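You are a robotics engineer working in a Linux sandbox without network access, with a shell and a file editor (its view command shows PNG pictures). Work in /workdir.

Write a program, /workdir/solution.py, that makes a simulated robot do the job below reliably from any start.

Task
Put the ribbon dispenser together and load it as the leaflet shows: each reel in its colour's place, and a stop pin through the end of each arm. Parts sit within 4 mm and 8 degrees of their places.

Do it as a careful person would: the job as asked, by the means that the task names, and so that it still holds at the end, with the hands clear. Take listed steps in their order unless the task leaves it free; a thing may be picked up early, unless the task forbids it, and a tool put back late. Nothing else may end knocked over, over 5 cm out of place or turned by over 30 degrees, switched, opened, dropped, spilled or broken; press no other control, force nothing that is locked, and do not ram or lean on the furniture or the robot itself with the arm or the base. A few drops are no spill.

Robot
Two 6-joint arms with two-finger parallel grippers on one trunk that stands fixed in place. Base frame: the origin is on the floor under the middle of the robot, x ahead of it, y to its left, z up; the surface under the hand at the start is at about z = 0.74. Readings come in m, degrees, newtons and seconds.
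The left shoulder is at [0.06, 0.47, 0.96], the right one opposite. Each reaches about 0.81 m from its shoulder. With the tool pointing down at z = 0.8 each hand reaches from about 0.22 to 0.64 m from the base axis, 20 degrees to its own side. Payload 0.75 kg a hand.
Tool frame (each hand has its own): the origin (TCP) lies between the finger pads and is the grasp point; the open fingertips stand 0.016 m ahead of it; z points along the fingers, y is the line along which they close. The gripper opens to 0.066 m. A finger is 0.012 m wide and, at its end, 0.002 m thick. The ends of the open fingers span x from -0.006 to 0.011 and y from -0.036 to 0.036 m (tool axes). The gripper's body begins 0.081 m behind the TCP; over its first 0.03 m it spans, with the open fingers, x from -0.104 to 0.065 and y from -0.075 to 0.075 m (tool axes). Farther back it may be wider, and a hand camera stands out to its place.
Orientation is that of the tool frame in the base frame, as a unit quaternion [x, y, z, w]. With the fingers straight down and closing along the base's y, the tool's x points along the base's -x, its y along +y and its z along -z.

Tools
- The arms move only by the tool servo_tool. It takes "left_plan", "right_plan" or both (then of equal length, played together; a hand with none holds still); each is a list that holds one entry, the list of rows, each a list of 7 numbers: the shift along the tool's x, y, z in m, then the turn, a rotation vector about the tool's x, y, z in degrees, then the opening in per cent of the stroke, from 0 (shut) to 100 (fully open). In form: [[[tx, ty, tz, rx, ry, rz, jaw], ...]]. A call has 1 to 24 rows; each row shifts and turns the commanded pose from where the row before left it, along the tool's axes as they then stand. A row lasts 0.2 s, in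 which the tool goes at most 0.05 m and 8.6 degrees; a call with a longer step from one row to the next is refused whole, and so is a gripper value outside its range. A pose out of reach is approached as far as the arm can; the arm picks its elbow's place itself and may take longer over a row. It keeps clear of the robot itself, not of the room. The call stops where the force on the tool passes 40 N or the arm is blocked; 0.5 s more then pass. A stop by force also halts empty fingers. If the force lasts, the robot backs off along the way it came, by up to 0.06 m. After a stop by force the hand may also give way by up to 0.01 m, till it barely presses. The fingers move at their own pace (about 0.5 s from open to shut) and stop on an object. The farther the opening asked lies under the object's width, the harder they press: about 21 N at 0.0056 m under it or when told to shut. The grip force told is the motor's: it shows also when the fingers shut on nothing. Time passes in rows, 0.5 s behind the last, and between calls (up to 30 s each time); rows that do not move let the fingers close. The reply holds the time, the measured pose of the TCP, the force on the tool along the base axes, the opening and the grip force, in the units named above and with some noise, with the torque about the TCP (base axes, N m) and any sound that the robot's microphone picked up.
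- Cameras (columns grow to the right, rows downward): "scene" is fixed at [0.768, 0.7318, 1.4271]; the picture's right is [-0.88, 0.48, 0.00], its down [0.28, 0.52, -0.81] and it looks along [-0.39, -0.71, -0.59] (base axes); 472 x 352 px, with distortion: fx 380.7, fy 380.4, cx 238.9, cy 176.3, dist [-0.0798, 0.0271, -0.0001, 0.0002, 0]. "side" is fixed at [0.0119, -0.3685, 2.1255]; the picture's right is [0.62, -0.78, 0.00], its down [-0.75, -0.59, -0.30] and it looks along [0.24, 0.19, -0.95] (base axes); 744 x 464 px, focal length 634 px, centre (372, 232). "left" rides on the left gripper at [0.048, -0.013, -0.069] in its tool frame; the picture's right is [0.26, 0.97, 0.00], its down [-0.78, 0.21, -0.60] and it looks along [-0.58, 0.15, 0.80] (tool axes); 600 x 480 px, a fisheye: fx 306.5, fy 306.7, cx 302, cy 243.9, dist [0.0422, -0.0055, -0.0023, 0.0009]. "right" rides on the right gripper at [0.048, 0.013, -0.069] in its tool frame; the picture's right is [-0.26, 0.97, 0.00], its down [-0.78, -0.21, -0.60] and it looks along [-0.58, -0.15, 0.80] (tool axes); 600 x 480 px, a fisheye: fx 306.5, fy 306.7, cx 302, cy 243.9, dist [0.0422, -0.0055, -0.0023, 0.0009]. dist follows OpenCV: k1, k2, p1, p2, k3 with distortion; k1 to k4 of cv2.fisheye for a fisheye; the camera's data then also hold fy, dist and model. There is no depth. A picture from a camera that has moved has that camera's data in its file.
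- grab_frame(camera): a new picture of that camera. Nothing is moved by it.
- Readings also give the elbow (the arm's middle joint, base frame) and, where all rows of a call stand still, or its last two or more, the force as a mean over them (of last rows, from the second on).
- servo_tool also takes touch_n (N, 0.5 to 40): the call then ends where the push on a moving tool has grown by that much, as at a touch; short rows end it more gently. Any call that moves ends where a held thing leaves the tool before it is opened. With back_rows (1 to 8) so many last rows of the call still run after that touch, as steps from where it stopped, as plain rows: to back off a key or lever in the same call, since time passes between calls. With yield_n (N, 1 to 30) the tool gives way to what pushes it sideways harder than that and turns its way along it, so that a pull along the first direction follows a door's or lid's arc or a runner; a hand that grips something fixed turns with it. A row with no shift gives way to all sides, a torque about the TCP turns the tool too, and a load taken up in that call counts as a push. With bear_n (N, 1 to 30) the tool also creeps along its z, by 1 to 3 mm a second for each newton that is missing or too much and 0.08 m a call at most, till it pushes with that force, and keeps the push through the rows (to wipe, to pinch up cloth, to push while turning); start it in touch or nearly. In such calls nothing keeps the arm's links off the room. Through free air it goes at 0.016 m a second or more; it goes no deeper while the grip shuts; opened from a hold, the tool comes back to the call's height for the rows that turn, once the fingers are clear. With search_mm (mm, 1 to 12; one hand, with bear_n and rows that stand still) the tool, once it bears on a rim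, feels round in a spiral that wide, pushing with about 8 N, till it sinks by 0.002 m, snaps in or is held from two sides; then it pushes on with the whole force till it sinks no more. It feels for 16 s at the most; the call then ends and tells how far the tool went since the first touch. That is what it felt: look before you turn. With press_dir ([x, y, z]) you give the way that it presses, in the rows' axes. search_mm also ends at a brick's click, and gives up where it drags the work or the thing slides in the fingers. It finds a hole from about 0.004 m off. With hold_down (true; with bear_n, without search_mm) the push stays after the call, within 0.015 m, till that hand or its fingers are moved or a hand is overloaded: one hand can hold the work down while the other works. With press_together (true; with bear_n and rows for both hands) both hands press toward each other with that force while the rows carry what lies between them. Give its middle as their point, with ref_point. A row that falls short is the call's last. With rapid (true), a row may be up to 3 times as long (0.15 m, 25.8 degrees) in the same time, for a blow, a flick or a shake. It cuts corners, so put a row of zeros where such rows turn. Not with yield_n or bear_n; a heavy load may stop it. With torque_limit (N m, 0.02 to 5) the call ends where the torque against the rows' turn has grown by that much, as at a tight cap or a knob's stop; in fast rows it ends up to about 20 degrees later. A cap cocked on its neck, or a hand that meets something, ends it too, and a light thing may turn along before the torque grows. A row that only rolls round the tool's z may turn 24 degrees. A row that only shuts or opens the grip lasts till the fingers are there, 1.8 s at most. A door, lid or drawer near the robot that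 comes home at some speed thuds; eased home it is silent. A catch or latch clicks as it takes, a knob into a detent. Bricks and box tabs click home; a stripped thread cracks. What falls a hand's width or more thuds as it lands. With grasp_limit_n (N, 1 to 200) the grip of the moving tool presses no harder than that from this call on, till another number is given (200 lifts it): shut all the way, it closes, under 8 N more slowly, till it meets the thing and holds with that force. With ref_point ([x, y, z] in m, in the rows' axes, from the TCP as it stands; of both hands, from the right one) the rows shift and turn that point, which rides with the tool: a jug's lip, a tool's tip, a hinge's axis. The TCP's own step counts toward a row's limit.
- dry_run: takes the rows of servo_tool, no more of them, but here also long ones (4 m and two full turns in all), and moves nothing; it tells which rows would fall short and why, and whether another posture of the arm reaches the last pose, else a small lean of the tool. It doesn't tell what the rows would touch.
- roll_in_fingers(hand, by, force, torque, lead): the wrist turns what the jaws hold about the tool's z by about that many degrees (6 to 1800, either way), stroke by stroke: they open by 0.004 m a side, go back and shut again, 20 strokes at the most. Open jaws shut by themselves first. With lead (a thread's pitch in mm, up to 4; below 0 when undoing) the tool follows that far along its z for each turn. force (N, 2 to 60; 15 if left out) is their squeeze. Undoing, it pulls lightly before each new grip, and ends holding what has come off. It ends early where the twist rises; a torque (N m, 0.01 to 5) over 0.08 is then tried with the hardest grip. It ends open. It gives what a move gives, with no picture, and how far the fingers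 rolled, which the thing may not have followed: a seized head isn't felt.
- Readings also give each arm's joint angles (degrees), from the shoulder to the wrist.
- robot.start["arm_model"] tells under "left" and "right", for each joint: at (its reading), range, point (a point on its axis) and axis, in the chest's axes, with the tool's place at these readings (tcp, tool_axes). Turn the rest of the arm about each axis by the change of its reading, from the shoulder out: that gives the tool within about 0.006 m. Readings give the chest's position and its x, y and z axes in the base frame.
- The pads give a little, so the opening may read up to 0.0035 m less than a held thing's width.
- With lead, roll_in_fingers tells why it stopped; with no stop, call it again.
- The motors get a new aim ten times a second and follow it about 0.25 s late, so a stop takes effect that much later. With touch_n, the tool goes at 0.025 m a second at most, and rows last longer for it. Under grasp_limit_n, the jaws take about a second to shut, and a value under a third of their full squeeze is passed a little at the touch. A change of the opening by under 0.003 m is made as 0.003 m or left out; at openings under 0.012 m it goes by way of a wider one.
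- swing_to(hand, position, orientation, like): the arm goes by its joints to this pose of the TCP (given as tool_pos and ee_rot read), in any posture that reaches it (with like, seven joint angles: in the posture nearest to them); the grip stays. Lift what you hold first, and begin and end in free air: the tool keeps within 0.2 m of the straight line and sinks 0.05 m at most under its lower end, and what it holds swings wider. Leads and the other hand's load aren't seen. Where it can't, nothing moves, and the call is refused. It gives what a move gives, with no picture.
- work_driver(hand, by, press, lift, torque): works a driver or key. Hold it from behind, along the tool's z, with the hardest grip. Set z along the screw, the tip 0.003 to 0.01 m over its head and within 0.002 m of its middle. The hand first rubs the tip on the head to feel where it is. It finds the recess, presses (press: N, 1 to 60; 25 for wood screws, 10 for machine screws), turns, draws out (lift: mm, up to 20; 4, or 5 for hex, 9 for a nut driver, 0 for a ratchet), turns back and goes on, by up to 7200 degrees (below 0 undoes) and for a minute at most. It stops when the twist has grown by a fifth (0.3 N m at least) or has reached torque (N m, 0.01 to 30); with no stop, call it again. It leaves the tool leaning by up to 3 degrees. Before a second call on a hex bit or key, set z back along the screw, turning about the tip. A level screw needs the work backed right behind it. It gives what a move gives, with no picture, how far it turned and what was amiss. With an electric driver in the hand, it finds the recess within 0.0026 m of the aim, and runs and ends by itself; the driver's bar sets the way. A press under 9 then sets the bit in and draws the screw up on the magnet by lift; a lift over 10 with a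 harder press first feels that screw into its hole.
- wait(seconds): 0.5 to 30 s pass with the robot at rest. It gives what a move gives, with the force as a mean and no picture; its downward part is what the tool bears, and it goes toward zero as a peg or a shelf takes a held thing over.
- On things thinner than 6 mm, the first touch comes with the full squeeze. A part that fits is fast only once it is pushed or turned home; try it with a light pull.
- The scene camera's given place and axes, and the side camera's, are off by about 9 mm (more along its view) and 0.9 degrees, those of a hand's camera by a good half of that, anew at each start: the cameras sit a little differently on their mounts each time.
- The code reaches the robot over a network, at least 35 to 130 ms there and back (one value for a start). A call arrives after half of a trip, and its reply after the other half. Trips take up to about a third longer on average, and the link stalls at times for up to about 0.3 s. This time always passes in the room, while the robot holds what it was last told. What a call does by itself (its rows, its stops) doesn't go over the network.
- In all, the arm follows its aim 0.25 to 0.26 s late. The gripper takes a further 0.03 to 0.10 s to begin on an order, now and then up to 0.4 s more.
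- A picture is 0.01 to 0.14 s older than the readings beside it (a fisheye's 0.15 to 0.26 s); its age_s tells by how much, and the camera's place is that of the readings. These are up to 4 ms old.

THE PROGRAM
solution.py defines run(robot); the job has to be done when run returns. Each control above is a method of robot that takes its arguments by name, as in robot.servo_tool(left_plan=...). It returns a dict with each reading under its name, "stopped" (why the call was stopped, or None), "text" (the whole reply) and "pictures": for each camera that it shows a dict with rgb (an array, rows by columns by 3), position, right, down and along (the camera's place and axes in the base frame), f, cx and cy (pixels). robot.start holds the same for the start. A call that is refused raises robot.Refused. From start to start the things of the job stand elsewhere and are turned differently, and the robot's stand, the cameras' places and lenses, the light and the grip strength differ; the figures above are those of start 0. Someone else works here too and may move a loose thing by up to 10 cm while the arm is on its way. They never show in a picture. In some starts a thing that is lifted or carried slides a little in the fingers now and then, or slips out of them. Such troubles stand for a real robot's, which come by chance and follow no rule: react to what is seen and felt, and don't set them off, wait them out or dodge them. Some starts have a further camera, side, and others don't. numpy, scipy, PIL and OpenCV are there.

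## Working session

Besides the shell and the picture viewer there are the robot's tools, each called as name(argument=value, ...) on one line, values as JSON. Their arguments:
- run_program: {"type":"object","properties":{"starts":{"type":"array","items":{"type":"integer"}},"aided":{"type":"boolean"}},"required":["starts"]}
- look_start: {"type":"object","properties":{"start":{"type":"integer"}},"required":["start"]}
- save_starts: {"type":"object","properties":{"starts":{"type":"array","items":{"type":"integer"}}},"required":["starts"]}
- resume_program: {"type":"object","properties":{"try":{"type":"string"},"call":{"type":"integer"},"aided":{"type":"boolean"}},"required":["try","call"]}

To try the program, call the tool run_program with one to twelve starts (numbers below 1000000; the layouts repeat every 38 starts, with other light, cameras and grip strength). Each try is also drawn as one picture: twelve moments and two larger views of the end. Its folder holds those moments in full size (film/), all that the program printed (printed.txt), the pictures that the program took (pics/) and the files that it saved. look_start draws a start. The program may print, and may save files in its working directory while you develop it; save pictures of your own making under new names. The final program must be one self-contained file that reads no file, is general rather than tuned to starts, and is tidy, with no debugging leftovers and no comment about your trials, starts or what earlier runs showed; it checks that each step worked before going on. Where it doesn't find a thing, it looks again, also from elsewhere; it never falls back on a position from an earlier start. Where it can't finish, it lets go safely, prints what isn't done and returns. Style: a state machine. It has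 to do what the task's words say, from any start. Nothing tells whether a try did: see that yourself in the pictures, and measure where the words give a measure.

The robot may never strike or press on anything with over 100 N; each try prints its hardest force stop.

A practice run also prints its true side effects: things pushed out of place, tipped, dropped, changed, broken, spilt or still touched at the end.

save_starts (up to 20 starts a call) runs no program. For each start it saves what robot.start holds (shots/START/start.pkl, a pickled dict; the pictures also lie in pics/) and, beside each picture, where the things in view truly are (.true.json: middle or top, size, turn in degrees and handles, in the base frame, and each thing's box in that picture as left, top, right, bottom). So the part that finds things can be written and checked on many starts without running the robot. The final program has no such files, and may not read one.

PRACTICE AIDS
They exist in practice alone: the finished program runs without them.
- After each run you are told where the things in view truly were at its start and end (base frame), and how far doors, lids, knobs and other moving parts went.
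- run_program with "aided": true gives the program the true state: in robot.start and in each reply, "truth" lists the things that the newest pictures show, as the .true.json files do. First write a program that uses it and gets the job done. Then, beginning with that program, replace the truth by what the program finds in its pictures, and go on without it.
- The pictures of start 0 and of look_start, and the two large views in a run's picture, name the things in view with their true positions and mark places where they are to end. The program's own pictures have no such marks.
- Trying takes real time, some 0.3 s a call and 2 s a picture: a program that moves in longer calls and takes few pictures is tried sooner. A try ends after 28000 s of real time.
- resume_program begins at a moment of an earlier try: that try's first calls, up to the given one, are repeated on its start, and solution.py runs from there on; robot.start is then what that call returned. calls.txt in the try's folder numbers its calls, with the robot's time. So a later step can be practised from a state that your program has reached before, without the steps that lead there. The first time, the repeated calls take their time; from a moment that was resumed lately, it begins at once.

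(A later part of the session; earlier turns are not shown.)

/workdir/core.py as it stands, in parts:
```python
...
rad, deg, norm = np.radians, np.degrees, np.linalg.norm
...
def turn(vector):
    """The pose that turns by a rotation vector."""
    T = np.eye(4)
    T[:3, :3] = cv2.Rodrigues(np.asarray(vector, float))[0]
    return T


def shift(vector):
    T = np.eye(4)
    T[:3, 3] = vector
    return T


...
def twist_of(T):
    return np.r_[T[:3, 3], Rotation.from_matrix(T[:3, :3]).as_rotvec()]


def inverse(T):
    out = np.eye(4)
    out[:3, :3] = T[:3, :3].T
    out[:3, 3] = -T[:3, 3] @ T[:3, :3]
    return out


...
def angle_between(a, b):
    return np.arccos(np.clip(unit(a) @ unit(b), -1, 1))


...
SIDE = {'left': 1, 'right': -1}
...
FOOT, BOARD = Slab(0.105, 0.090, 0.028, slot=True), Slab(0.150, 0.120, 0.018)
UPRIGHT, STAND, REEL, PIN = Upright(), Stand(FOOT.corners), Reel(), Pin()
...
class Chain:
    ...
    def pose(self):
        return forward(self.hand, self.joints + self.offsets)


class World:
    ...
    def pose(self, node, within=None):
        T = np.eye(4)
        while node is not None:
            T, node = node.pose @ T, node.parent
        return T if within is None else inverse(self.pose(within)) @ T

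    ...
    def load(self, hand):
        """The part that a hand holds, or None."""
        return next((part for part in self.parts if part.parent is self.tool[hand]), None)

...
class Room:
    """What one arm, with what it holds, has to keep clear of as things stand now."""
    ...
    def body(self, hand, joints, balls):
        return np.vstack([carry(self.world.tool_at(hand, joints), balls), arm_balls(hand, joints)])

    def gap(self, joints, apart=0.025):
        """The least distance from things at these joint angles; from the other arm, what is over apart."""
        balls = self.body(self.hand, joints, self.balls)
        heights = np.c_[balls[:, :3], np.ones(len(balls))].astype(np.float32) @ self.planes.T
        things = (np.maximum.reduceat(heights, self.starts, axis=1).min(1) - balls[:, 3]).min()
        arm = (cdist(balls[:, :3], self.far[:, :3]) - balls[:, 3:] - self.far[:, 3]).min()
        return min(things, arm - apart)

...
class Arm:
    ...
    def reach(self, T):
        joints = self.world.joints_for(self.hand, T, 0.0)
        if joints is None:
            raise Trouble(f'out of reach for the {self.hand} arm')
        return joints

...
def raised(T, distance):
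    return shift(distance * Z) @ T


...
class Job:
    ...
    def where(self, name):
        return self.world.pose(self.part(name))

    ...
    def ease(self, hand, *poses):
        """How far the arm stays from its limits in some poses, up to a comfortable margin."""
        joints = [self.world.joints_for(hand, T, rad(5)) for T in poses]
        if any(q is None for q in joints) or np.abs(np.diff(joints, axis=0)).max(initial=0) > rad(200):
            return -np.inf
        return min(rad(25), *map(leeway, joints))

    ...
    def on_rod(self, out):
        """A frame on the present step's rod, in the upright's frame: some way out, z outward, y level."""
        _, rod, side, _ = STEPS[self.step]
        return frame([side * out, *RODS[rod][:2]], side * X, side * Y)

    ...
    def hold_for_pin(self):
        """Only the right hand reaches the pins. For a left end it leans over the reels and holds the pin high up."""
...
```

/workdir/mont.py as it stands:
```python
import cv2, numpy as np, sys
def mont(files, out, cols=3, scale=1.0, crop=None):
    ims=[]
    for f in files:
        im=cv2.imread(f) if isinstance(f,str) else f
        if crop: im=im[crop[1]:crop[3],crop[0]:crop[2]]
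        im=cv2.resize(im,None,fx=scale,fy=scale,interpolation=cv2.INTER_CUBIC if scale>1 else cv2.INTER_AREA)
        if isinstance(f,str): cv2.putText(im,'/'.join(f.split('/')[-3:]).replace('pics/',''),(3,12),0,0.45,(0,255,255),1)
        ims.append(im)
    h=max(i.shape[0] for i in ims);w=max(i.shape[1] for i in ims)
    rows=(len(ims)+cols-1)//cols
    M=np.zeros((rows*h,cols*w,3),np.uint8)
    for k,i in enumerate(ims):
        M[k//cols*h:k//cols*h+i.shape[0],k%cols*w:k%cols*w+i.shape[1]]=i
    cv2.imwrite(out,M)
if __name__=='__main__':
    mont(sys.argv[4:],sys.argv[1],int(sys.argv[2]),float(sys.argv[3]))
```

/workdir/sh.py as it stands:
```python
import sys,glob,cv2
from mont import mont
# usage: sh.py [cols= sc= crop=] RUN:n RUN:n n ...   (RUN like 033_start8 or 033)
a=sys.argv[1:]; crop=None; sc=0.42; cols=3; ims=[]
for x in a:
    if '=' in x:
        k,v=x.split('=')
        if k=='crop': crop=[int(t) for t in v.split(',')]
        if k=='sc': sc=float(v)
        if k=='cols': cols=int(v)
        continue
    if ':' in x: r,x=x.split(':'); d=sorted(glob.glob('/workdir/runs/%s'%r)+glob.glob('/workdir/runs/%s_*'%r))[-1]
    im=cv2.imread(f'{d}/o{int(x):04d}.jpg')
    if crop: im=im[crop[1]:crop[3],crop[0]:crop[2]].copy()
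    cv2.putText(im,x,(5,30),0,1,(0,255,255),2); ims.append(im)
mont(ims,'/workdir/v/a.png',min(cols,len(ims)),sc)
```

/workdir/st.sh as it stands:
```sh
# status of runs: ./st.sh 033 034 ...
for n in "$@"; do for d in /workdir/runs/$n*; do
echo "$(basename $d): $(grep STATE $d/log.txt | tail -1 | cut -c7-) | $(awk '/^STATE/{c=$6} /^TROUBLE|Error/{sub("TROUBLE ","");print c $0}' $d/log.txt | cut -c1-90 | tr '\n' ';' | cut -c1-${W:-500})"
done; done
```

run_program(starts=[0,2,3,5,8,10,20,30])

```text
start 0: the program ran to its end; ended at 1350 s after 831 calls; force stops 0; side effects: rr pin0 is still touched; picture: runs/034_start0/film.png
truly, at the start (base frame, m): dispenser foot middle [0.445, 0.018, 0.754], turned 83.0 degrees; dispenser upright middle [0.49, 0.341, 0.81], turned -87.0 degrees; ribbon reel middle [0.376, 0.421, 0.77], turned -87.0 degrees; ribbon reel middle [0.302, -0.364, 0.77], turned -89.0 degrees; ribbon reel middle [0.281, 0.34, 0.77], turned -27.0 degrees; ribbon reel middle [0.386, -0.362, 0.77], turned -89.0 degrees; ribbon reel middle [0.301, 0.245, 0.77], turned -87.0 degrees; ribbon reel middle [0.297, -0.192, 0.77], turned -89.0 degrees; ribbon reel middle [0.292, 0.417, 0.77], turned -87.0 degrees; ribbon reel middle [0.385, 0.249, 0.77], turned -87.0 degrees; ribbon reel middle [0.342, -0.278, 0.77], turned -95.0 degrees; ribbon reel middle [0.381, -0.19, 0.77], turned -89.0 degrees; stop pin middle [0.52, -0.197, 0.761], turned -89.0 degrees; stop pin middle [0.522, -0.247, 0.761], turned -89.0 degrees; stop pin middle [0.523, -0.297, 0.761], turned -89.0 degrees; stop pin middle [0.524, -0.347, 0.761], turned -89.0 degrees
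truly, at the end (base frame, m): dispenser foot middle [0.351, 0.005, 0.754], turned 88.0 degrees; dispenser upright middle [0.351, 0.004, 0.814], turned -92.0 degrees; ribbon reel middle [0.302, 0.027, 0.81], turned 178.0 degrees; ribbon reel middle [0.303, 0.052, 0.81], turned -2.0 degrees; ribbon reel middle [0.304, 0.078, 0.81], turned -2.0 degrees; ribbon reel middle [0.301, -0.015, 0.81], turned -2.0 degrees; ribbon reel middle [0.3, -0.04, 0.81], turned 178.0 degrees; ribbon reel middle [0.299, -0.065, 0.81], turned -2.0 degrees; ribbon reel middle [0.402, 0.024, 0.855], turned 178.0 degrees; ribbon reel middle [0.403, 0.049, 0.855], turned 178.0 degrees; ribbon reel middle [0.401, -0.019, 0.855], turned -2.0 degrees; ribbon reel middle [0.4, -0.044, 0.855], turned -2.0 degrees; stop pin middle [0.298, -0.086, 0.847], turned 23.0 degrees; stop pin middle [0.403, 0.07, 0.864], turned -71.0 degrees; stop pin middle [0.304, 0.099, 0.819], turned -60.0 degrees; stop pin middle [0.399, -0.065, 0.864], turned 30.0 degrees
Trouble: the cream missed its rod.
Trouble: the upright does not show where it should be.
Trouble: no clear way for the right arm.
Trouble: no clear way for the right arm.
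Trouble: the upright does not show where it should be.
Trouble: the upright does not show where it should be.
Trouble: the upright does not show where it should be.
Trouble: the upright does not show where it should be.
Trouble: the upright does not show where it should be.
Trouble: the upright does not show where it should be.
Trouble: the upright does not show where it should be.
Trouble: the upright does not show where it should be.
undone: ['fourth pin']

start 2: the program ran to its end; ended at 1532 s after 1044 calls; force stops 0; side effects: none; picture: runs/034_start2/film.png
truly, at the start (base frame, m): dispenser foot middle [0.453, -0.035, 0.754], turned 10.0 degrees; dispenser upright middle [0.622, 0.309, 0.806], turned -24.0 degrees; ribbon reel middle [0.403, 0.434, 0.77], turned -88.0 degrees; ribbon reel middle [0.307, -0.371, 0.77], turned -90.0 degrees; ribbon reel middle [0.298, 0.359, 0.77], turned -87.0 degrees; ribbon reel middle [0.391, -0.371, 0.77], turned -90.0 degrees; ribbon reel middle [0.324, 0.26, 0.77], turned -88.0 degrees; ribbon reel middle [0.307, -0.199, 0.77], turned -90.0 degrees; ribbon reel middle [0.319, 0.431, 0.77], turned -88.0 degrees; ribbon reel middle [0.408, 0.262, 0.77], turned -88.0 degrees; ribbon reel middle [0.411, -0.28, 0.77], turned -41.0 degrees; ribbon reel middle [0.391, -0.199, 0.77], turned -90.0 degrees; stop pin middle [0.53, -0.21, 0.761], turned -90.0 degrees; stop pin middle [0.53, -0.26, 0.761], turned -90.0 degrees; stop pin middle [0.53, -0.31, 0.761], turned -90.0 degrees; stop pin middle [0.53, -0.36, 0.761], turned -90.0 degrees
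truly, at the end (base frame, m): dispenser foot middle [0.368, -0.003, 0.754], turned 88.0 degrees; dispenser upright middle [0.368, -0.003, 0.814], turned -92.0 degrees; ribbon reel middle [0.319, 0.02, 0.81], turned 178.0 degrees; ribbon reel middle [0.32, 0.045, 0.81], turned -2.0 degrees; ribbon reel middle [0.321, 0.07, 0.81], turned 178.0 degrees; ribbon reel middle [0.318, -0.023, 0.81], turned -2.0 degrees; ribbon reel middle [0.316, -0.048, 0.81], turned 178.0 degrees; ribbon reel middle [0.316, -0.073, 0.81], turned -2.0 degrees; ribbon reel middle [0.419, 0.019, 0.855], turned 178.0 degrees; ribbon reel middle [0.42, 0.044, 0.855], turned 178.0 degrees; ribbon reel middle [0.417, -0.026, 0.855], turned -2.0 degrees; ribbon reel middle [0.416, -0.051, 0.855], turned -2.0 degrees; stop pin middle [0.315, -0.094, 0.819], turned 1.0 degrees; stop pin middle [0.421, 0.063, 0.864], turned 18.0 degrees; stop pin middle [0.322, 0.092, 0.819], turned 30.0 degrees; stop pin middle [0.415, -0.072, 0.864], turned 31.0 degrees
Trouble: the upright does not show where it should be.
Trouble: the left camera has no place to look from.
Trouble: the third pin does not go into its hole.
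Trouble: the left camera has no place to look from.
Trouble: the third pin does not go into its hole.
Trouble: the left camera has no place to look from.
Trouble: the upright does not show where it should be.
Trouble: the upright does not show where it should be.
Trouble: the upright does not show where it should be.
undone: []

start 3: the program ran to its end; ended at 1376 s after 901 calls; force stops 0; side effects: rr purple is still touched; rr pin0 is still touched; picture: runs/034_start3/film.png
truly, at the start (base frame, m): dispenser foot middle [0.454, 0.007, 0.754], turned -118.0 degrees; dispenser upright middle [0.502, 0.342, 0.81], turned -90.0 degrees; ribbon reel middle [0.392, 0.428, 0.77], turned -90.0 degrees; ribbon reel middle [0.307, -0.371, 0.77], turned -90.0 degrees; ribbon reel middle [0.344, 0.348, 0.77], turned -140.0 degrees; ribbon reel middle [0.391, -0.371, 0.771], turned -90.0 degrees; ribbon reel middle [0.308, 0.256, 0.77], turned -90.0 degrees; ribbon reel middle [0.307, -0.199, 0.77], turned -90.0 degrees; ribbon reel middle [0.308, 0.428, 0.77], turned -90.0 degrees; ribbon reel middle [0.392, 0.256, 0.77], turned -90.0 degrees; ribbon reel middle [0.331, -0.283, 0.77], turned -29.0 degrees; ribbon reel middle [0.391, -0.199, 0.77], turned -90.0 degrees; stop pin middle [0.53, -0.21, 0.761], turned -90.0 degrees; stop pin middle [0.53, -0.26, 0.761], turned -90.0 degrees; stop pin middle [0.53, -0.31, 0.761], turned -90.0 degrees; stop pin middle [0.53, -0.36, 0.761], turned -90.0 degrees
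truly, at the end (base frame, m): dispenser foot middle [0.361, 0.009, 0.754], turned -91.0 degrees; dispenser upright middle [0.361, 0.007, 0.814], turned -91.0 degrees; ribbon reel middle [0.312, 0.029, 0.811], turned 179.0 degrees; ribbon reel middle [0.312, 0.054, 0.812], turned -6.0 degrees; ribbon reel middle [0.313, 0.079, 0.813], turned 177.0 degrees; ribbon reel middle [0.311, -0.014, 0.81], turned -1.0 degrees; ribbon reel middle [0.31, -0.038, 0.809], turned 175.0 degrees; ribbon reel middle [0.309, -0.063, 0.808], turned 0.0 degrees; ribbon reel middle [0.411, 0.025, 0.856], turned -180.0 degrees; ribbon reel middle [0.412, 0.05, 0.857], turned 177.0 degrees; ribbon reel middle [0.41, -0.018, 0.855], turned -3.0 degrees; ribbon reel middle [0.41, -0.043, 0.854], turned -2.0 degrees; stop pin middle [0.309, -0.084, 0.828], turned 7.0 degrees; stop pin middle [0.314, 0.101, 0.823], turned 19.0 degrees; stop pin middle [0.413, 0.071, 0.867], turned 29.0 degrees; stop pin middle [0.409, -0.064, 0.861], turned 22.0 degrees
Trouble: the left camera has no place to look from.
Trouble: the upright does not show where it should be.
Trouble: the upright does not show where it should be.
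Trouble: no clear way for the left arm.
Trouble: no clear way for the left arm.
Trouble: no clear way for the left arm.
Trouble: no clear way for the left arm.
Trouble: the first pin does not go into its hole.
Trouble: the blue missed its rod.
Trouble: the upright does not show where it should be.
Trouble: the upright does not show where it should be.
Trouble: the upright does not show where it should be.
undone: ['fourth pin']

start 5: the program ran to its end; ended at 405 s after 263 calls; force stops 0; side effects: none; picture: runs/034_start5/film.png
truly, at the start (base frame, m): dispenser foot middle [0.457, 0.02, 0.754], turned -118.0 degrees; dispenser upright middle [0.615, 0.334, 0.806], turned -159.0 degrees; ribbon reel middle [0.379, 0.459, 0.77], turned -85.0 degrees; ribbon reel middle [0.322, -0.381, 0.77], turned -87.0 degrees; ribbon reel middle [0.302, 0.367, 0.77], turned -85.0 degrees; ribbon reel middle [0.405, -0.376, 0.77], turned -87.0 degrees; ribbon reel middle [0.31, 0.281, 0.77], turned -85.0 degrees; ribbon reel middle [0.311, -0.21, 0.77], turned -87.0 degrees; ribbon reel middle [0.295, 0.452, 0.77], turned -85.0 degrees; ribbon reel middle [0.393, 0.288, 0.77], turned -85.0 degrees; ribbon reel middle [0.317, -0.295, 0.77], turned -87.0 degrees; ribbon reel middle [0.395, -0.205, 0.77], turned -87.0 degrees; stop pin middle [0.535, -0.207, 0.761], turned -87.0 degrees; stop pin middle [0.538, -0.257, 0.761], turned -87.0 degrees; stop pin middle [0.541, -0.307, 0.761], turned -87.0 degrees; stop pin middle [0.544, -0.357, 0.761], turned -87.0 degrees
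truly, at the end (base frame, m): dispenser foot middle [0.361, 0.002, 0.754], turned -92.0 degrees; dispenser upright middle [0.361, 0.002, 0.814], turned -92.0 degrees; ribbon reel middle [0.379, 0.459, 0.77], turned -85.0 degrees; ribbon reel middle [0.322, -0.381, 0.77], turned -87.0 degrees; ribbon reel middle [0.302, 0.367, 0.77], turned -85.0 degrees; ribbon reel middle [0.405, -0.376, 0.77], turned -87.0 degrees; ribbon reel middle [0.31, 0.281, 0.77], turned -85.0 degrees; ribbon reel middle [0.311, -0.21, 0.77], turned -87.0 degrees; ribbon reel middle [0.412, 0.022, 0.855], turned 178.0 degrees; ribbon reel middle [0.412, 0.048, 0.855], turned 178.0 degrees; ribbon reel middle [0.411, -0.021, 0.855], turned -2.0 degrees; ribbon reel middle [0.41, -0.046, 0.855], turned -2.0 degrees; stop pin middle [0.535, -0.207, 0.761], turned -87.0 degrees; stop pin middle [0.538, -0.257, 0.761], turned -87.0 degrees; stop pin middle [0.541, -0.307, 0.761], turned -87.0 degrees; stop pin middle [0.544, -0.357, 0.761], turned -87.0 degrees
Trouble: the first pin is out of reach.
Trouble: the first pin is out of reach.
Trouble: the first pin is out of reach.
Trouble: the first pin is out of reach.
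Trouble: the first pin is out of reach.
Trouble: the first pin is out of reach.
Trouble: the first pin is out of reach.
Trouble: the first pin is out of reach.
Trouble: the first pin is out of reach.
Trouble: the first pin is out of reach.
undone: ['first pin', 'second pin', 'yellow', 'green', 'orange', 'blue', 'red', 'purple', 'third pin', 'fourth pin']

start 8: the program ran to its end; ended at 1196 s after 754 calls; force stops 0; side effects: none; picture: runs/034_start8/film.png
truly, at the start (base frame, m): dispenser foot middle [0.566, -0.017, 0.754], turned -85.0 degrees; dispenser upright middle [0.695, 0.274, 0.806], turned 156.0 degrees; ribbon reel middle [0.51, 0.396, 0.77], turned -99.0 degrees; ribbon reel middle [0.408, -0.406, 0.77], turned -93.0 degrees; ribbon reel middle [0.457, 0.318, 0.77], turned 43.0 degrees; ribbon reel middle [0.492, -0.41, 0.771], turned -93.0 degrees; ribbon reel middle [0.4, 0.239, 0.77], turned -99.0 degrees; ribbon reel middle [0.416, -0.234, 0.77], turned -93.0 degrees; ribbon reel middle [0.427, 0.409, 0.77], turned -99.0 degrees; ribbon reel middle [0.483, 0.226, 0.77], turned -99.0 degrees; ribbon reel middle [0.481, -0.315, 0.77], turned -142.0 degrees; ribbon reel middle [0.5, -0.238, 0.77], turned -93.0 degrees; stop pin middle [0.638, -0.255, 0.761], turned -93.0 degrees; stop pin middle [0.636, -0.305, 0.761], turned -93.0 degrees; stop pin middle [0.634, -0.355, 0.761], turned -93.0 degrees; stop pin middle [0.631, -0.405, 0.761], turned -93.0 degrees
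truly, at the end (base frame, m): dispenser foot middle [0.459, -0.025, 0.754], turned -88.0 degrees; dispenser upright middle [0.459, -0.025, 0.814], turned -88.0 degrees; ribbon reel middle [0.409, -0.005, 0.81], turned -178.0 degrees; ribbon reel middle [0.408, 0.02, 0.81], turned 2.0 degrees; ribbon reel middle [0.407, 0.045, 0.81], turned 2.0 degrees; ribbon reel middle [0.41, -0.048, 0.81], turned 2.0 degrees; ribbon reel middle [0.41, -0.073, 0.81], turned 2.0 degrees; ribbon reel middle [0.411, -0.099, 0.81], turned 2.0 degrees; ribbon reel middle [0.508, -0.002, 0.855], turned -178.0 degrees; ribbon reel middle [0.508, 0.023, 0.855], turned -178.0 degrees; ribbon reel middle [0.51, -0.045, 0.855], turned 2.0 degrees; ribbon reel middle [0.511, -0.07, 0.855], turned 2.0 degrees; stop pin middle [0.412, -0.12, 0.819], turned -20.0 degrees; stop pin middle [0.511, -0.091, 0.864], turned -8.0 degrees; stop pin middle [0.406, 0.067, 0.819], turned 19.0 degrees; stop pin middle [0.507, 0.044, 0.864], turned 33.0 degrees
Trouble: the cream missed its rod.
Trouble: the left camera has no place to look from.
undone: []

start 10: the program ran to its end; ended at 1118 s after 724 calls; force stops 0; side effects: none; picture: runs/034_start10/film.png
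truly, at the start (base frame, m): dispenser foot middle [0.496, -0.036, 0.754], turned -97.0 degrees; dispenser upright middle [0.671, 0.246, 0.806], turned -152.0 degrees; ribbon reel middle [0.461, 0.367, 0.77], turned -92.0 degrees; ribbon reel middle [0.362, -0.427, 0.77], turned -88.0 degrees; ribbon reel middle [0.377, 0.268, 0.77], turned 81.0 degrees; ribbon reel middle [0.446, -0.424, 0.77], turned -88.0 degrees; ribbon reel middle [0.371, 0.199, 0.77], turned -92.0 degrees; ribbon reel middle [0.355, -0.255, 0.77], turned -88.0 degrees; ribbon reel middle [0.377, 0.37, 0.77], turned -92.0 degrees; ribbon reel middle [0.455, 0.195, 0.771], turned -92.0 degrees; ribbon reel middle [0.358, -0.341, 0.77], turned -88.0 degrees; ribbon reel middle [0.439, -0.252, 0.77], turned -88.0 degrees; stop pin middle [0.578, -0.258, 0.761], turned -88.0 degrees; stop pin middle [0.58, -0.308, 0.761], turned -88.0 degrees; stop pin middle [0.582, -0.358, 0.761], turned -88.0 degrees; stop pin middle [0.584, -0.407, 0.761], turned -88.0 degrees
truly, at the end (base frame, m): dispenser foot middle [0.417, -0.016, 0.754], turned -92.0 degrees; dispenser upright middle [0.417, -0.016, 0.814], turned -92.0 degrees; ribbon reel middle [0.368, 0.007, 0.81], turned 178.0 degrees; ribbon reel middle [0.369, 0.032, 0.81], turned 178.0 degrees; ribbon reel middle [0.37, 0.057, 0.81], turned -2.0 degrees; ribbon reel middle [0.366, -0.036, 0.81], turned -2.0 degrees; ribbon reel middle [0.365, -0.061, 0.81], turned 178.0 degrees; ribbon reel middle [0.364, -0.086, 0.81], turned -2.0 degrees; ribbon reel middle [0.468, 0.003, 0.855], turned 178.0 degrees; ribbon reel middle [0.469, 0.028, 0.855], turned 178.0 degrees; ribbon reel middle [0.466, -0.04, 0.855], turned -2.0 degrees; ribbon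 reel middle [0.466, -0.065, 0.855], turned -2.0 degrees; stop pin middle [0.371, 0.079, 0.819], turned 9.0 degrees; stop pin middle [0.47, 0.049, 0.864], turned 24.0 degrees; reel and pin board middle [0.475, -0.337, 0.749], turned -88.0 degrees; reel board middle [0.492, 0.28, 0.749], turned -92.0 degrees
Trouble: the orange missed its rod.
Trouble: the purple missed its rod.
undone: []

start 20: the program ran to its end; ended at 690 s after 422 calls; force stops 0; side effects: rr green is still touched; picture: runs/034_start20/film.png
truly, at the start (base frame, m): dispenser foot middle [0.628, 0.1, 0.754], turned -3.0 degrees; dispenser upright middle [0.591, 0.366, 0.81], turned -83.0 degrees; ribbon reel middle [0.471, 0.439, 0.77], turned -83.0 degrees; ribbon reel middle [0.407, -0.371, 0.77], turned -90.0 degrees; ribbon reel middle [0.377, 0.327, 0.77], turned 106.0 degrees; ribbon reel middle [0.491, -0.371, 0.77], turned -90.0 degrees; ribbon reel middle [0.408, 0.258, 0.77], turned -83.0 degrees; ribbon reel middle [0.407, -0.199, 0.77], turned -90.0 degrees; ribbon reel middle [0.388, 0.429, 0.77], turned -83.0 degrees; ribbon reel middle [0.491, 0.268, 0.77], turned -83.0 degrees; ribbon reel middle [0.407, -0.285, 0.77], turned -90.0 degrees; ribbon reel middle [0.491, -0.199, 0.77], turned -90.0 degrees; stop pin middle [0.63, -0.21, 0.761], turned -90.0 degrees; stop pin middle [0.63, -0.26, 0.761], turned -90.0 degrees; stop pin middle [0.63, -0.31, 0.761], turned -90.0 degrees; stop pin middle [0.63, -0.36, 0.761], turned -90.0 degrees
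truly, at the end (base frame, m): dispenser foot middle [0.453, -0.021, 0.754], turned 84.0 degrees; dispenser upright middle [0.453, -0.021, 0.814], turned -96.0 degrees; ribbon reel middle [0.406, 0.005, 0.81], turned 174.0 degrees; ribbon reel middle [0.406, -0.371, 0.77], turned -90.0 degrees; ribbon reel middle [0.377, 0.327, 0.77], turned 106.0 degrees; ribbon reel middle [0.389, -0.142, 0.808], turned -101.0 degrees; ribbon reel middle [0.408, 0.258, 0.77], turned -83.0 degrees; ribbon reel middle [0.407, -0.199, 0.77], turned -90.0 degrees; ribbon reel middle [0.505, -0.005, 0.855], turned 174.0 degrees; ribbon reel middle [0.508, 0.02, 0.855], turned 174.0 degrees; ribbon reel middle [0.501, -0.048, 0.855], turned -6.0 degrees; ribbon reel middle [0.499, -0.073, 0.855], turned -6.0 degrees; stop pin middle [0.63, -0.211, 0.761], turned -90.0 degrees; stop pin middle [0.51, 0.041, 0.864], turned -57.0 degrees; stop pin middle [0.629, -0.311, 0.761], turned -90.0 degrees; stop pin middle [0.496, -0.093, 0.864], turned -16.0 degrees
Trouble: the cream missed its rod.
Trouble: the yellow missed its rod.
Trouble: the green missed its rod.
Trouble: no clear way for the right arm.
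Trouble: no clear way for the right arm.
Trouble: no clear way for the right arm.
Trouble: no clear way for the right arm.
Trouble: no clear way for the right arm.
Trouble: no clear way for the right arm.
Trouble: no clear way for the right arm.
Trouble: no clear way for the right arm.
Trouble: no clear way for the right arm.
undone: ['green', 'orange', 'blue', 'red', 'purple', 'third pin', 'fourth pin']

start 30: the program ran to its end; ended at 1585 s after 1052 calls; force stops 0; side effects: rr pin2 is still touched; picture: runs/034_start30/film.png
truly, at the start (base frame, m): dispenser foot middle [0.539, 0.013, 0.754], turned 105.0 degrees; dispenser upright middle [0.599, 0.284, 0.81], turned -89.0 degrees; ribbon reel middle [0.488, 0.369, 0.77], turned -89.0 degrees; ribbon reel middle [0.395, -0.414, 0.77], turned -90.0 degrees; ribbon reel middle [0.444, 0.282, 0.77], turned 68.0 degrees; ribbon reel middle [0.479, -0.414, 0.77], turned -90.0 degrees; ribbon reel middle [0.406, 0.196, 0.77], turned -89.0 degrees; ribbon reel middle [0.394, -0.242, 0.77], turned -90.0 degrees; ribbon reel middle [0.404, 0.368, 0.77], turned -89.0 degrees; ribbon reel middle [0.49, 0.197, 0.77], turned -89.0 degrees; ribbon reel middle [0.394, -0.328, 0.77], turned -90.0 degrees; ribbon reel middle [0.478, -0.242, 0.77], turned -90.0 degrees; stop pin middle [0.617, -0.252, 0.761], turned -90.0 degrees; stop pin middle [0.617, -0.302, 0.761], turned -90.0 degrees; stop pin middle [0.618, -0.352, 0.761], turned -90.0 degrees; stop pin middle [0.618, -0.402, 0.761], turned -90.0 degrees
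truly, at the end (base frame, m): dispenser foot middle [0.436, -0.043, 0.754], turned 89.0 degrees; dispenser upright middle [0.436, -0.044, 0.814], turned -91.0 degrees; ribbon reel middle [0.386, -0.021, 0.811], turned 177.0 degrees; ribbon reel middle [0.387, 0.004, 0.812], turned -9.0 degrees; ribbon reel middle [0.388, 0.029, 0.812], turned 1.0 degrees; ribbon reel middle [0.386, -0.064, 0.81], turned 1.0 degrees; ribbon reel middle [0.385, -0.09, 0.809], turned -178.0 degrees; ribbon reel middle [0.385, -0.115, 0.809], turned 0.0 degrees; ribbon reel middle [0.487, -0.025, 0.856], turned 179.0 degrees; ribbon reel middle [0.487, 0.0, 0.857], turned 173.0 degrees; ribbon reel middle [0.486, -0.068, 0.855], turned -1.0 degrees; ribbon reel middle [0.485, -0.093, 0.854], turned -3.0 degrees; stop pin middle [0.487, 0.021, 0.866], turned -83.0 degrees; stop pin middle [0.485, -0.114, 0.862], turned -1.0 degrees; stop pin middle [0.385, -0.137, 0.829], turned 10.0 degrees; stop pin middle [0.388, 0.05, 0.821], turned -41.0 degrees
Trouble: the upright does not show where it should be.
Trouble: the pink missed its rod.
Trouble: the upright does not show where it should be.
Trouble: the left camera has no place to look from.
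Trouble: the upright does not show where it should be.
Trouble: the upright does not show where it should be.
Trouble: the upright does not show where it should be.
Trouble: the left camera has no place to look from.
Trouble: the upright does not show where it should be.
Trouble: the first pin does not show where it should be.
Trouble: the upright does not show where it should be.
Trouble: the upright does not show where it should be.
undone: ['fourth pin']
```

```bash
cd /workdir && ./st.sh 034
```

```text
034_start0: recover 13 at call 831, t=1350.0, cpu=156 | 127,thread_reel 0 the cream missed its rod;173,thread_reel 1 the upright does not show where it should be;194,thread_reel 1 no clear way for the right arm;197,thread_reel 1 no clear way for the right arm;419,thread_reel 7 the upright does not show where it should be;603,thread_reel 11 the upright does not show where it should be;727,fit_pin 13 the upright does not show where it should be;743,fit_pin 13 the upright does not show where it should be;774,fit_pin 13 the upright does not show where it
034_start10: None 13 at call 724, t=1118.4, cpu=82 | 423,thread_reel 8 the orange missed its rod;558,thread_reel 11 the purple missed its rod;
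034_start2: None 13 at call 1044, t=1531.5, cpu=155 | 179,thread_reel 2 the upright does not show where it should be;609,fit_pin 12 the left camera has no place to look from;612,fit_pin 12 the third pin does not go into its hole;710,fit_pin 12 the left camera has no place to look from;716,fit_pin 12 the third pin does not go into its hole;815,fit_pin 12 the left camera has no place to look from;921,fit_pin 13 the upright does not show where it should be;939,fit_pin 13 the upright does not show where it should be;971,fit_pin 13 the upright does not 
034_start20: recover 7 at call 422, t=689.9, cpu=64 | 127,thread_reel 0 the cream missed its rod;344,thread_reel 6 the yellow missed its rod;400,thread_reel 7 the green missed its rod;413,thread_reel 7 no clear way for the right arm;414,thread_reel 7 no clear way for the right arm;415,thread_reel 7 no clear way for the right arm;416,put_down 7 no clear way for the right arm;417,thread_reel 7 no clear way for the right arm;418,thread_reel 7 no clear way for the right arm;419,thread_reel 7 no clear way for the right arm;420,thread_reel 7 no clear way
034_start3: recover 13 at call 901, t=1375.8, cpu=139 | 247,fit_pin 4 the left camera has no place to look from;250,fit_pin 4 the upright does not show where it should be;271,fit_pin 4 the upright does not show where it should be;287,search 4 no clear way for the left arm;289,search 4 no clear way for the left arm;291,search 4 no clear way for the left arm;293,search 4 no clear way for the left arm;303,fit_pin 4 the first pin does not go into its hole;650,thread_reel 9 the blue missed its rod;832,fit_pin 13 the upright does not show where it should b
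034_start30: recover 13 at call 1052, t=1584.9, cpu=172 | 59,take_upright 0 the upright does not show where it should be;180,thread_reel 2 the pink missed its rod;281,fit_pin 4 the upright does not show where it should be;307,fit_pin 4 the left camera has no place to look from;311,fit_pin 4 the upright does not show where it should be;392,fit_pin 4 the upright does not show where it should be;496,fit_pin 4 the upright does not show where it should be;524,fit_pin 4 the left camera has no place to look from;528,fit_pin 4 the upright does not show where i
034_start5: None 4 at call 263, t=405.1, cpu=27 | 245,take_pin 4 the first pin is out of reach;246,take_pin 4 the first pin is out of reach;247,take_pin 4 the first pin is out of reach;248,take_pin 4 the first pin is out of reach;250,take_pin 4 the first pin is out of reach;251,take_pin 4 the first pin is out of reach;252,take_pin 4 the first pin is out of reach;253,take_pin 4 the first pin is out of reach;255,take_pin 4 the first pin is out of reach;256,take_pin 4 the first pin is out of reach;
034_start8: None 13 at call 754, t=1195.5, cpu=105 | 117,thread_reel 0 the cream missed its rod;617,fit_pin 12 the left camera has no place to look from;
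```

```bash
cd /workdir; for d in runs/034_*; do echo $d; grep -A1 'TROUBLE.*does not show' $d/log.txt | grep -B1 view | grep -v '^--' | paste - - | sed 's/TROUBLE //; s/does not show where it should be//' | cut -c1-190 | head -5; done
```

```text
runs/034_start0
thread_reel 1 the upright 	  view 187 r teal:0.93/24/0 foot:0.51/28/3 foot:0.51/28/3 foot:0.51/28/3 foot:0.58/28/3 foot:0.74/11/1
thread_reel 11 the upright 	  view 618 r purple:0.87/20/0 foot:0.59/23/2 foot:0.59/23/2 foot:0.61/23/2 foot:0.61/23/2 foot:0.68/8/0
fit_pin 13 the upright 	  view 736 r foot:0.52/22/5 foot:0.52/22/4 foot:0.51/22/4 foot:0.51/22/4 fourth pin:0.73/22/0 fourth pin:0.79/21/1 fourth pin:0.82/21/0 foot:0.95/10/0 purple:0.86/16/
fit_pin 13 the upright 	  view 767 r foot:0.58/23/1 foot:0.59/23/1 foot:0.59/23/1 foot:0.59/23/1 fourth pin:0.73/24/0 fourth pin:0.78/24/3 fourth pin:0.79/24/1 foot:0.78/11/1 purple:0.87/18/
fit_pin 13 the upright 	  view 784 r foot:0.55/24/0 foot:0.55/24/0 foot:0.55/24/0 foot:0.55/24/0 fourth pin:0.53/23/9 fourth pin:0.63/25/1 fourth pin:0.64/25/1 fourth pin:0.78/18/0 foot:0.94
runs/034_start10
runs/034_start2
thread_reel 2 the upright 	  view 190 l pink:1.00/24/0 foot:0.56/27/5 foot:0.56/28/5 foot:0.56/28/5 foot:0.60/27/5 foot:0.98/8/1 right board:1.00/3/2
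fit_pin 13 the upright 	  view 931 r foot:0.55/17/3 foot:0.58/17/1 foot:0.55/17/2 foot:0.54/17/2 fourth pin:0.83/23/1 foot:0.99/9/0 purple:0.84/15/1
fit_pin 13 the upright 	  view 964 r foot:0.51/24/6 foot:0.54/25/3 foot:0.53/25/1 foot:0.54/25/0 fourth pin:0.67/21/0 fourth pin:0.76/23/3 fourth pin:0.79/22/1 foot:0.99/9/0 purple:0.87/16/9
fit_pin 13 the upright 	  view 988 r foot:0.50/27/8 foot:0.50/27/5 foot:0.48/24/2 foot:0.50/27/2 fourth pin:0.69/23/2 fourth pin:0.92/23/22 fourth pin:0.85/25/2 foot:0.96/10/0 purple:0.94/16
runs/034_start20
runs/034_start3
fit_pin 4 the upright 	  view 263 l foot:0.58/36/6 foot:0.55/37/0 foot:0.55/37/0 foot:0.61/36/4 first pin:0.97/24/6 foot:0.96/10/3 right board:0.98/9/0 pink:0.45/26/2 cream:0.75/8/0 teal:0.5
fit_pin 4 the upright 	  view 285 l foot:0.60/38/6 foot:0.78/34/22 foot:0.77/34/21 foot:0.77/34/22 first pin:0.91/22/10 foot:1.00/10/1 right board:0.95/8/1 pink:0.89/26/27 cream:0.79/8/0 tea
fit_pin 13 the upright 	  view 841 r foot:0.56/23/9 foot:0.56/25/7 foot:0.56/25/6 foot:0.56/25/6 fourth pin:0.85/19/0 foot:0.93/11/0 purple:0.86/16/3
fit_pin 13 the upright 	  view 860 r foot:0.55/25/0 foot:0.54/25/1 foot:0.56/25/0 foot:0.61/24/1 fourth pin:0.65/18/0 fourth pin:0.86/19/5 foot:0.96/10/0 purple:0.86/16/5
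runs/034_start30
fit_pin 4 the upright 	  view 298 l foot:0.18/31/5 foot:0.57/32/14 foot:0.52/32/3 foot:0.49/32/4 first pin:0.33/22/7 first pin:0.81/26/21 first pin:0.62/26/5 first pin:0.66/27/1 foot:0.79/14
fit_pin 4 the upright 	  view 384 l foot:0.58/27/1 foot:0.52/28/1 foot:0.52/28/1 foot:0.54/27/1 first pin:0.80/20/4 left board:0.00/2/0 foot:0.89/11/0 right board:0.34/5/1 pink:0.76/21/0 cre
fit_pin 4 the upright 	  view 515 l foot:0.59/30/6 foot:0.55/30/3 foot:0.58/30/4 foot:0.66/30/5 first pin:0.86/22/2 left board:1.00/2/1 foot:0.92/12/5 pink:0.74/22/6 cream:0.94/5/1 purple:0.
fit_pin 4 the upright 	  view 606 l foot:0.59/36/3 foot:0.59/36/1 foot:0.60/36/1 foot:0.60/36/1 first pin:0.81/17/1 left board:1.00/2/3 foot:0.95/11/2 right board:0.52/9/5 pink:0.85/20/1 cre
thread_reel 6 the upright 	  view 743 l yellow:0.89/18/0 foot:0.48/26/2 foot:0.51/26/1 foot:0.60/26/2 foot:0.60/26/2 foot:0.59/11/10
runs/034_start5
runs/034_start8
```

```bash
cd /workdir && python3 sh.py cols=3 sc=0.5 034_start0:187 736 034_start2:190 988 034_start3:263 034_start30:298
```

```text
(no output)
```

View /workdir/v/a.png

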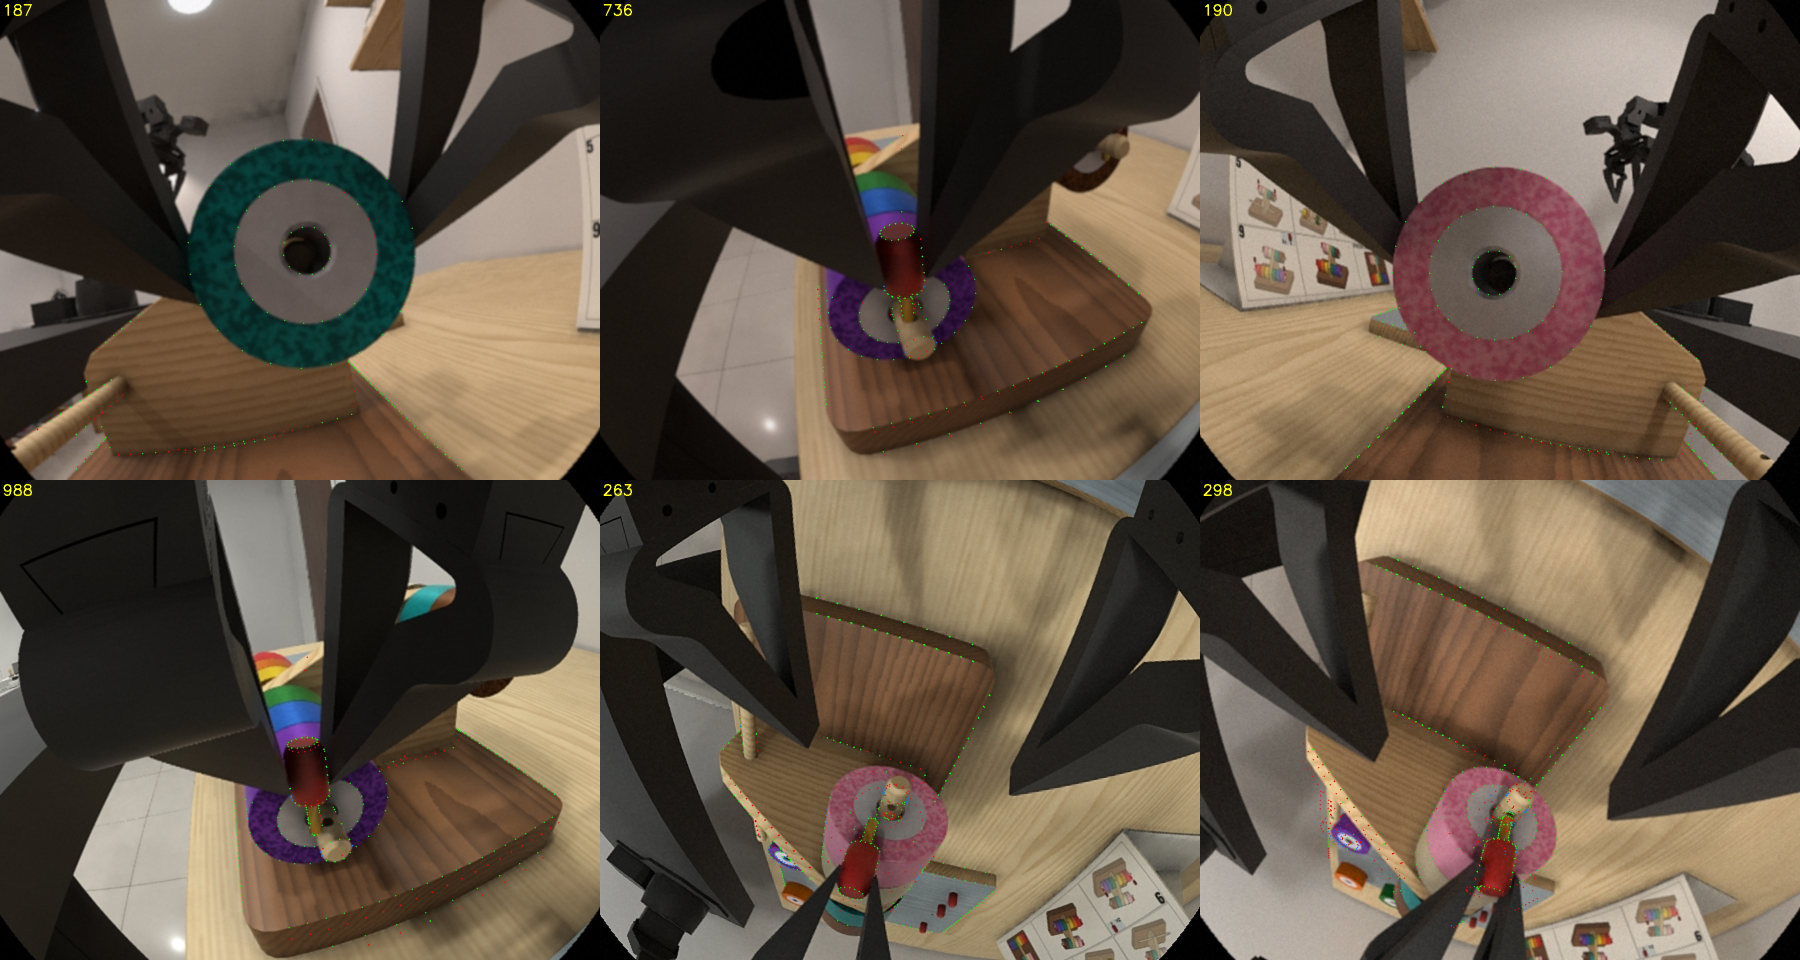

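```bash
cd /workdir && for d in runs/034_*; do grep '^==\|missed its rod\|trim' $d/log.txt | grep -B3 'missed its rod' | grep -v '^--' | sed 's/.*-> /  t/; s/TROUBLE thread_reel//' | cut -c1-52 | tr '\n' ' ' | sed 's/its rod/\n/g'; done; echo; sed -n '/\[400\]/,/\[414\]/p' runs/034_start20/log.txt | cut -c1-150 | head -24
```

```text
== [-69.47   0.47  21.36  -0.05  -1.03  -0.11] [349. == [ 1.94 -1.61 12.37 -0.12 -0.65  0.33] [349.38   3 == [ 0.65 -0.6  -2.65 -1.22  1.23 -0.1 ] [351.29   2  0 the cream missed 
   t[-0.03 -0.8   0.19 -0.23 -0.38 -1.25]   t[-0.13 -0.44  0.05 -0.15 -0.29 -1.17] == [ 0.57 -1.07 -3.03  0.01 -0.21 -0.29] [421.07 -15  8 the orange missed 
   t[-1.1  -0.28  0.9  -0.01  0.14  0.51]   t[-0.47  0.38  0.17  0.2  -0.04  0.87] == [ 1.58  1.25 -2.27  0.27  0.47 -0.2 ] [422.72 -13  11 the purple missed 
   t[-0.65 -1.15  0.68 -0.45 -0.25 -0.06]   t[-0.34 -0.    1.17  0.05 -0.42 -0.38] == [ 0.95 -1.25 -2.3  -1.04  0.54  0.13] [456.23 -23  0 the cream missed 
 == [-0.27 -0.7  12.99 -0.09 -0.03 -0.12] [456.59 -23   t[-0.47  0.43  0.44  0.04  0.26 -0.23] == [ 0.5  -1.25 -2.06 -0.83 -0.34  0.27] [457.86 -25  6 the yellow missed 
 == [-70.32  -2.2   19.8   -0.12  -0.36   0.47] [458. == [ 0.36  0.87 12.25  0.04  0.01 -0.02] [458.15 -25 == [ 1.6   1.09 -2.33  0.15  0.26  0.18] [459.06 -23  7 the green missed 
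 == [-0.93  3.09 11.15  0.99  0.22  0.3 ] [359.66   3   t[-0.07  0.2   0.22  0.07  0.34  0.47] == [ 1.16  0.47 -2.58  0.23  0.5   0.09] [360.5    6  9 the blue missed 
 == [-69.18   6.27  16.96   2.07  -0.72   0.19] [453. == [ 1.82  0.2  12.27  0.04 -0.45  0.1 ] [454.09 -19 == [ 0.82  0.17 -1.57 -1.11  0.93 -0.13] [456.11 -21  2 the pink missed 
   t[-0.69  0.29  0.73  0.05 -0.3   0.03]   t[-0.14 -0.59  1.38 -0.26 -0.6   0.05] == [ 0.83 -1.66 -2.17 -0.08  0.49  0.15] [453.07 -23  0 the cream missed 
 
```

```bash
cd /workdir && cat dbg.py | head -30; grep -n "STATE thread_reel 7\|TROUBLE" runs/034_start20/log.txt | head -8; grep "STATE search 4" runs/034_start3/log.txt | head -3;  grep "STATE thread_reel 1 " runs/034_start0/log.txt
```

```text
import core,cv2,numpy as np
from core import *
from mont import mont
FITS=[]
_init=core.Fit.__init__
def _rec(self,view,shape,T,*a,**k):
    _init(self,view,shape,T,*a,**k); self.T=T; self.view=view; self.shape=shape; FITS.append(self)
core.Fit.__init__=_rec
def drawfits(view,fits,sc=1.5,flip=True):
    im=cv2.resize(view.rgb[...,::-1],None,fx=sc,fy=sc,interpolation=cv2.INTER_CUBIC)
    for f in fits:
        if not hasattr(f,'outline'): continue
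        uv,_=f.outline.pixels(f.T@nudge(f.twist))
        for p,m,c in zip(uv,f.met,f.outline.clear):
            cv2.circle(im,tuple(((p+0.5)*sc-0.5).round().astype(int)),1,(0,255,0) if m and c else (0,0,255) if c else (255,128,0),-1)
    return np.ascontiguousarray(im[::-1,::-1]) if flip else im
rjoints=read_joints
def sd(C): s=np.sqrt(np.diag(C)); return np.r_[s[:3]*1000,deg(s[3:])].round(2)
def tw(t): return np.r_[t[:3]*1000,deg(t[3:])].round(2)
125:TROUBLE thread_reel 0 the cream missed its rod
335:TROUBLE thread_reel 6 the yellow missed its rod
380:STATE thread_reel 7 at call 400, t=643.4, cpu=47
392:TROUBLE thread_reel 7 the green missed its rod
395:STATE thread_reel 7 at call 413, t=664.5, cpu=49
396:TROUBLE thread_reel 7 no clear way for the right arm
397:STATE thread_reel 7 at call 414, t=668.1, cpu=51
398:TROUBLE thread_reel 7 no clear way for the right arm
STATE search 4 at call 265, t=413.8, cpu=30
STATE search 4 at call 287, t=456.3, cpu=36
STATE search 4 at call 289, t=460.4, cpu=38
STATE thread_reel 1 at call 173, t=280.6, cpu=30
STATE thread_reel 1 at call 194, t=311.2, cpu=33
STATE thread_reel 1 at call 197, t=318.0, cpu=34
STATE thread_reel 1 at call 199, t=320.7, cpu=34
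```

```bash
cd /workdir && cat > ck.py <<'EOF'
import core,pickle,glob,sys
from core import *
import numpy as np
np.set_printoptions(suppress=True,linewidth=200,precision=2)
def sd(C): s=np.sqrt(np.abs(np.diag(C))); return np.r_[s[:3]*1000,deg(s[3:])].round(2)
def tw(t): return np.r_[t[:3]*1000,deg(t[3:])].round(2)
def tp(T): return tw(twist_of(T))
core.log=print; core.tp=tp; core.sd=sd
def ck(run,n):
    f=glob.glob(f'/workdir/runs/{run}/ck_*_{n}.pkl')[0]
    u=pickle.Unpickler(open(f,'rb')); u.persistent_load=lambda k: None if k=='robot' else getattr(core,k); return u.load()
def why(job,hand,q,width=None):
    """nearest obstacle and ball"""
    W=job.world; R=Room(W,hand,width); balls=R.body(hand,q,R.balls)
    H=np.maximum.reduceat(np.c_[balls[:,:3],np.ones(len(balls))]@R.planes.T,R.starts,axis=1)-balls[:,3:]
    names=['table','trunk']+['fence']*len(W.fences)+[p.name for p in W.parts if p.parent is not W.tool[hand] for _ in p.shape.solids]
    i,j=np.unravel_index(H.argmin(),H.shape); arm=(cdist(balls[:,:3],R.far[:,:3])-balls[:,3:]-R.far[:,3]).min()
    return f'{names[j]} {H[i,j]*1000:.1f} ball {(R.balls[i]*1000).round() if i<len(R.balls) else "arm"} other arm {arm*1000:.0f}'
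EOF
cat > t26.py <<'EOF'
from ck import *
job=ck('034_start20',413); W=job.world; arm=job.arms['right']; q=arm.chain.joints
print(deg(q),why(job,'right',q))
reel=job.part('green'); T=raised(job.where('upright')@job.on_rod(0.136)@inverse(reel.pose),0.07); g=arm.reach(T); print(deg(g),why(job,'right',g))
for s in (0.05,0.1,0.2,0.4,0.7): print(s,why(job,'right',q+s*(g-q)))
job=ck('034_start3',287); W=job.world
for h in SIDE: q=job.arms[h].chain.joints; print(h,deg(q),why(job,h,q))
job=ck('034_start0',194); W=job.world
for h in SIDE: q=job.arms[h].chain.joints; print(h,deg(q),why(job,h,q))
job=ck('034_start5',245); W=job.world
print([(p.name,tp(W.pose(p))[:3]) for p in W.parts if p.shape in (PIN,BOARD)]); hold=job.hold_for_pin(); print(deg(angle_between(hold[:3,2],-Z)))
part=job.part('first pin'); R=Room(W,'right',0.03,ignore=[part],alone=True)
for spin in range(0,360,30):
    T=shift(job.where('first pin')[:3,3])@turn(Z*rad(spin))@hold; e=job.ease('right',raised(T,0.05),T)
    print(spin,round(e,2),R.gap(job.arms['right'].reach(T)) if e>-9 else '',end='; ')
EOF
python3 t26.py
```

```text
[  24.63   32.93  117.74   97.62   52.51 -141.49] purple 11.9 ball [ 52. -12. -82.  18.] other arm 579
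[  23.13   20.07  119.33   87.2    52.49 -127.24] upright 38.5 ball [21.  3. 35.  0.] other arm 556
0.05 purple 15.8 ball [ 52. -12. -82.  18.] other arm 578
0.1 purple 17.4 ball [ 29. -16.  10.   0.] other arm 578
0.2 upright 12.1 ball [20. -7. 34.  0.] other arm 575
0.4 upright 12.1 ball [ 16. -17.  32.   0.] other arm 569
0.7 upright 16.7 ball [21.  3. 35.  0.] other arm 562
left [ -26.31   30.88  117.96 -107.3    57.81  -26.64] blue 30.5 ball [ -82.    0. -123.   29.] other arm 45
right [ 50.99  42.22  63.19  28.21  46.38 -53.99] pink -2.0 ball [17.  1. 18.  0.] other arm 43
left [-58.91  22.42  75.32  -8.21  77.97   6.79] upright 103.0 ball [-1. 35. 16.  0.] other arm 142
right [  27.9    28.68  112.52   97.63   47.9  -133.47] upright 18.1 ball [-26.  -4.   7.   0.] other arm 142
[('left board', array([417.67, 377.34, 758.24])), ('first pin', array([288.22, 405.  , 758.  ])), ('right board', array([ 432.35, -288.47,  758.47])), ('second pin', array([ 533.9 , -207.32,  757.7 ])), ('third pin', array([ 536.62, -257.61,  757.94])), ('fourth pin', array([ 539.28, -307.5 ,  757.95]))]
32.000000000000185
0 -inf ; 30 -inf ; 60 -inf ; 90 -inf ; 120 -inf ; 150 -inf ; 180 -inf ; 210 -inf ; 240 -inf ; 270 -inf ; 300 -inf ; 330 -inf ; 
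```

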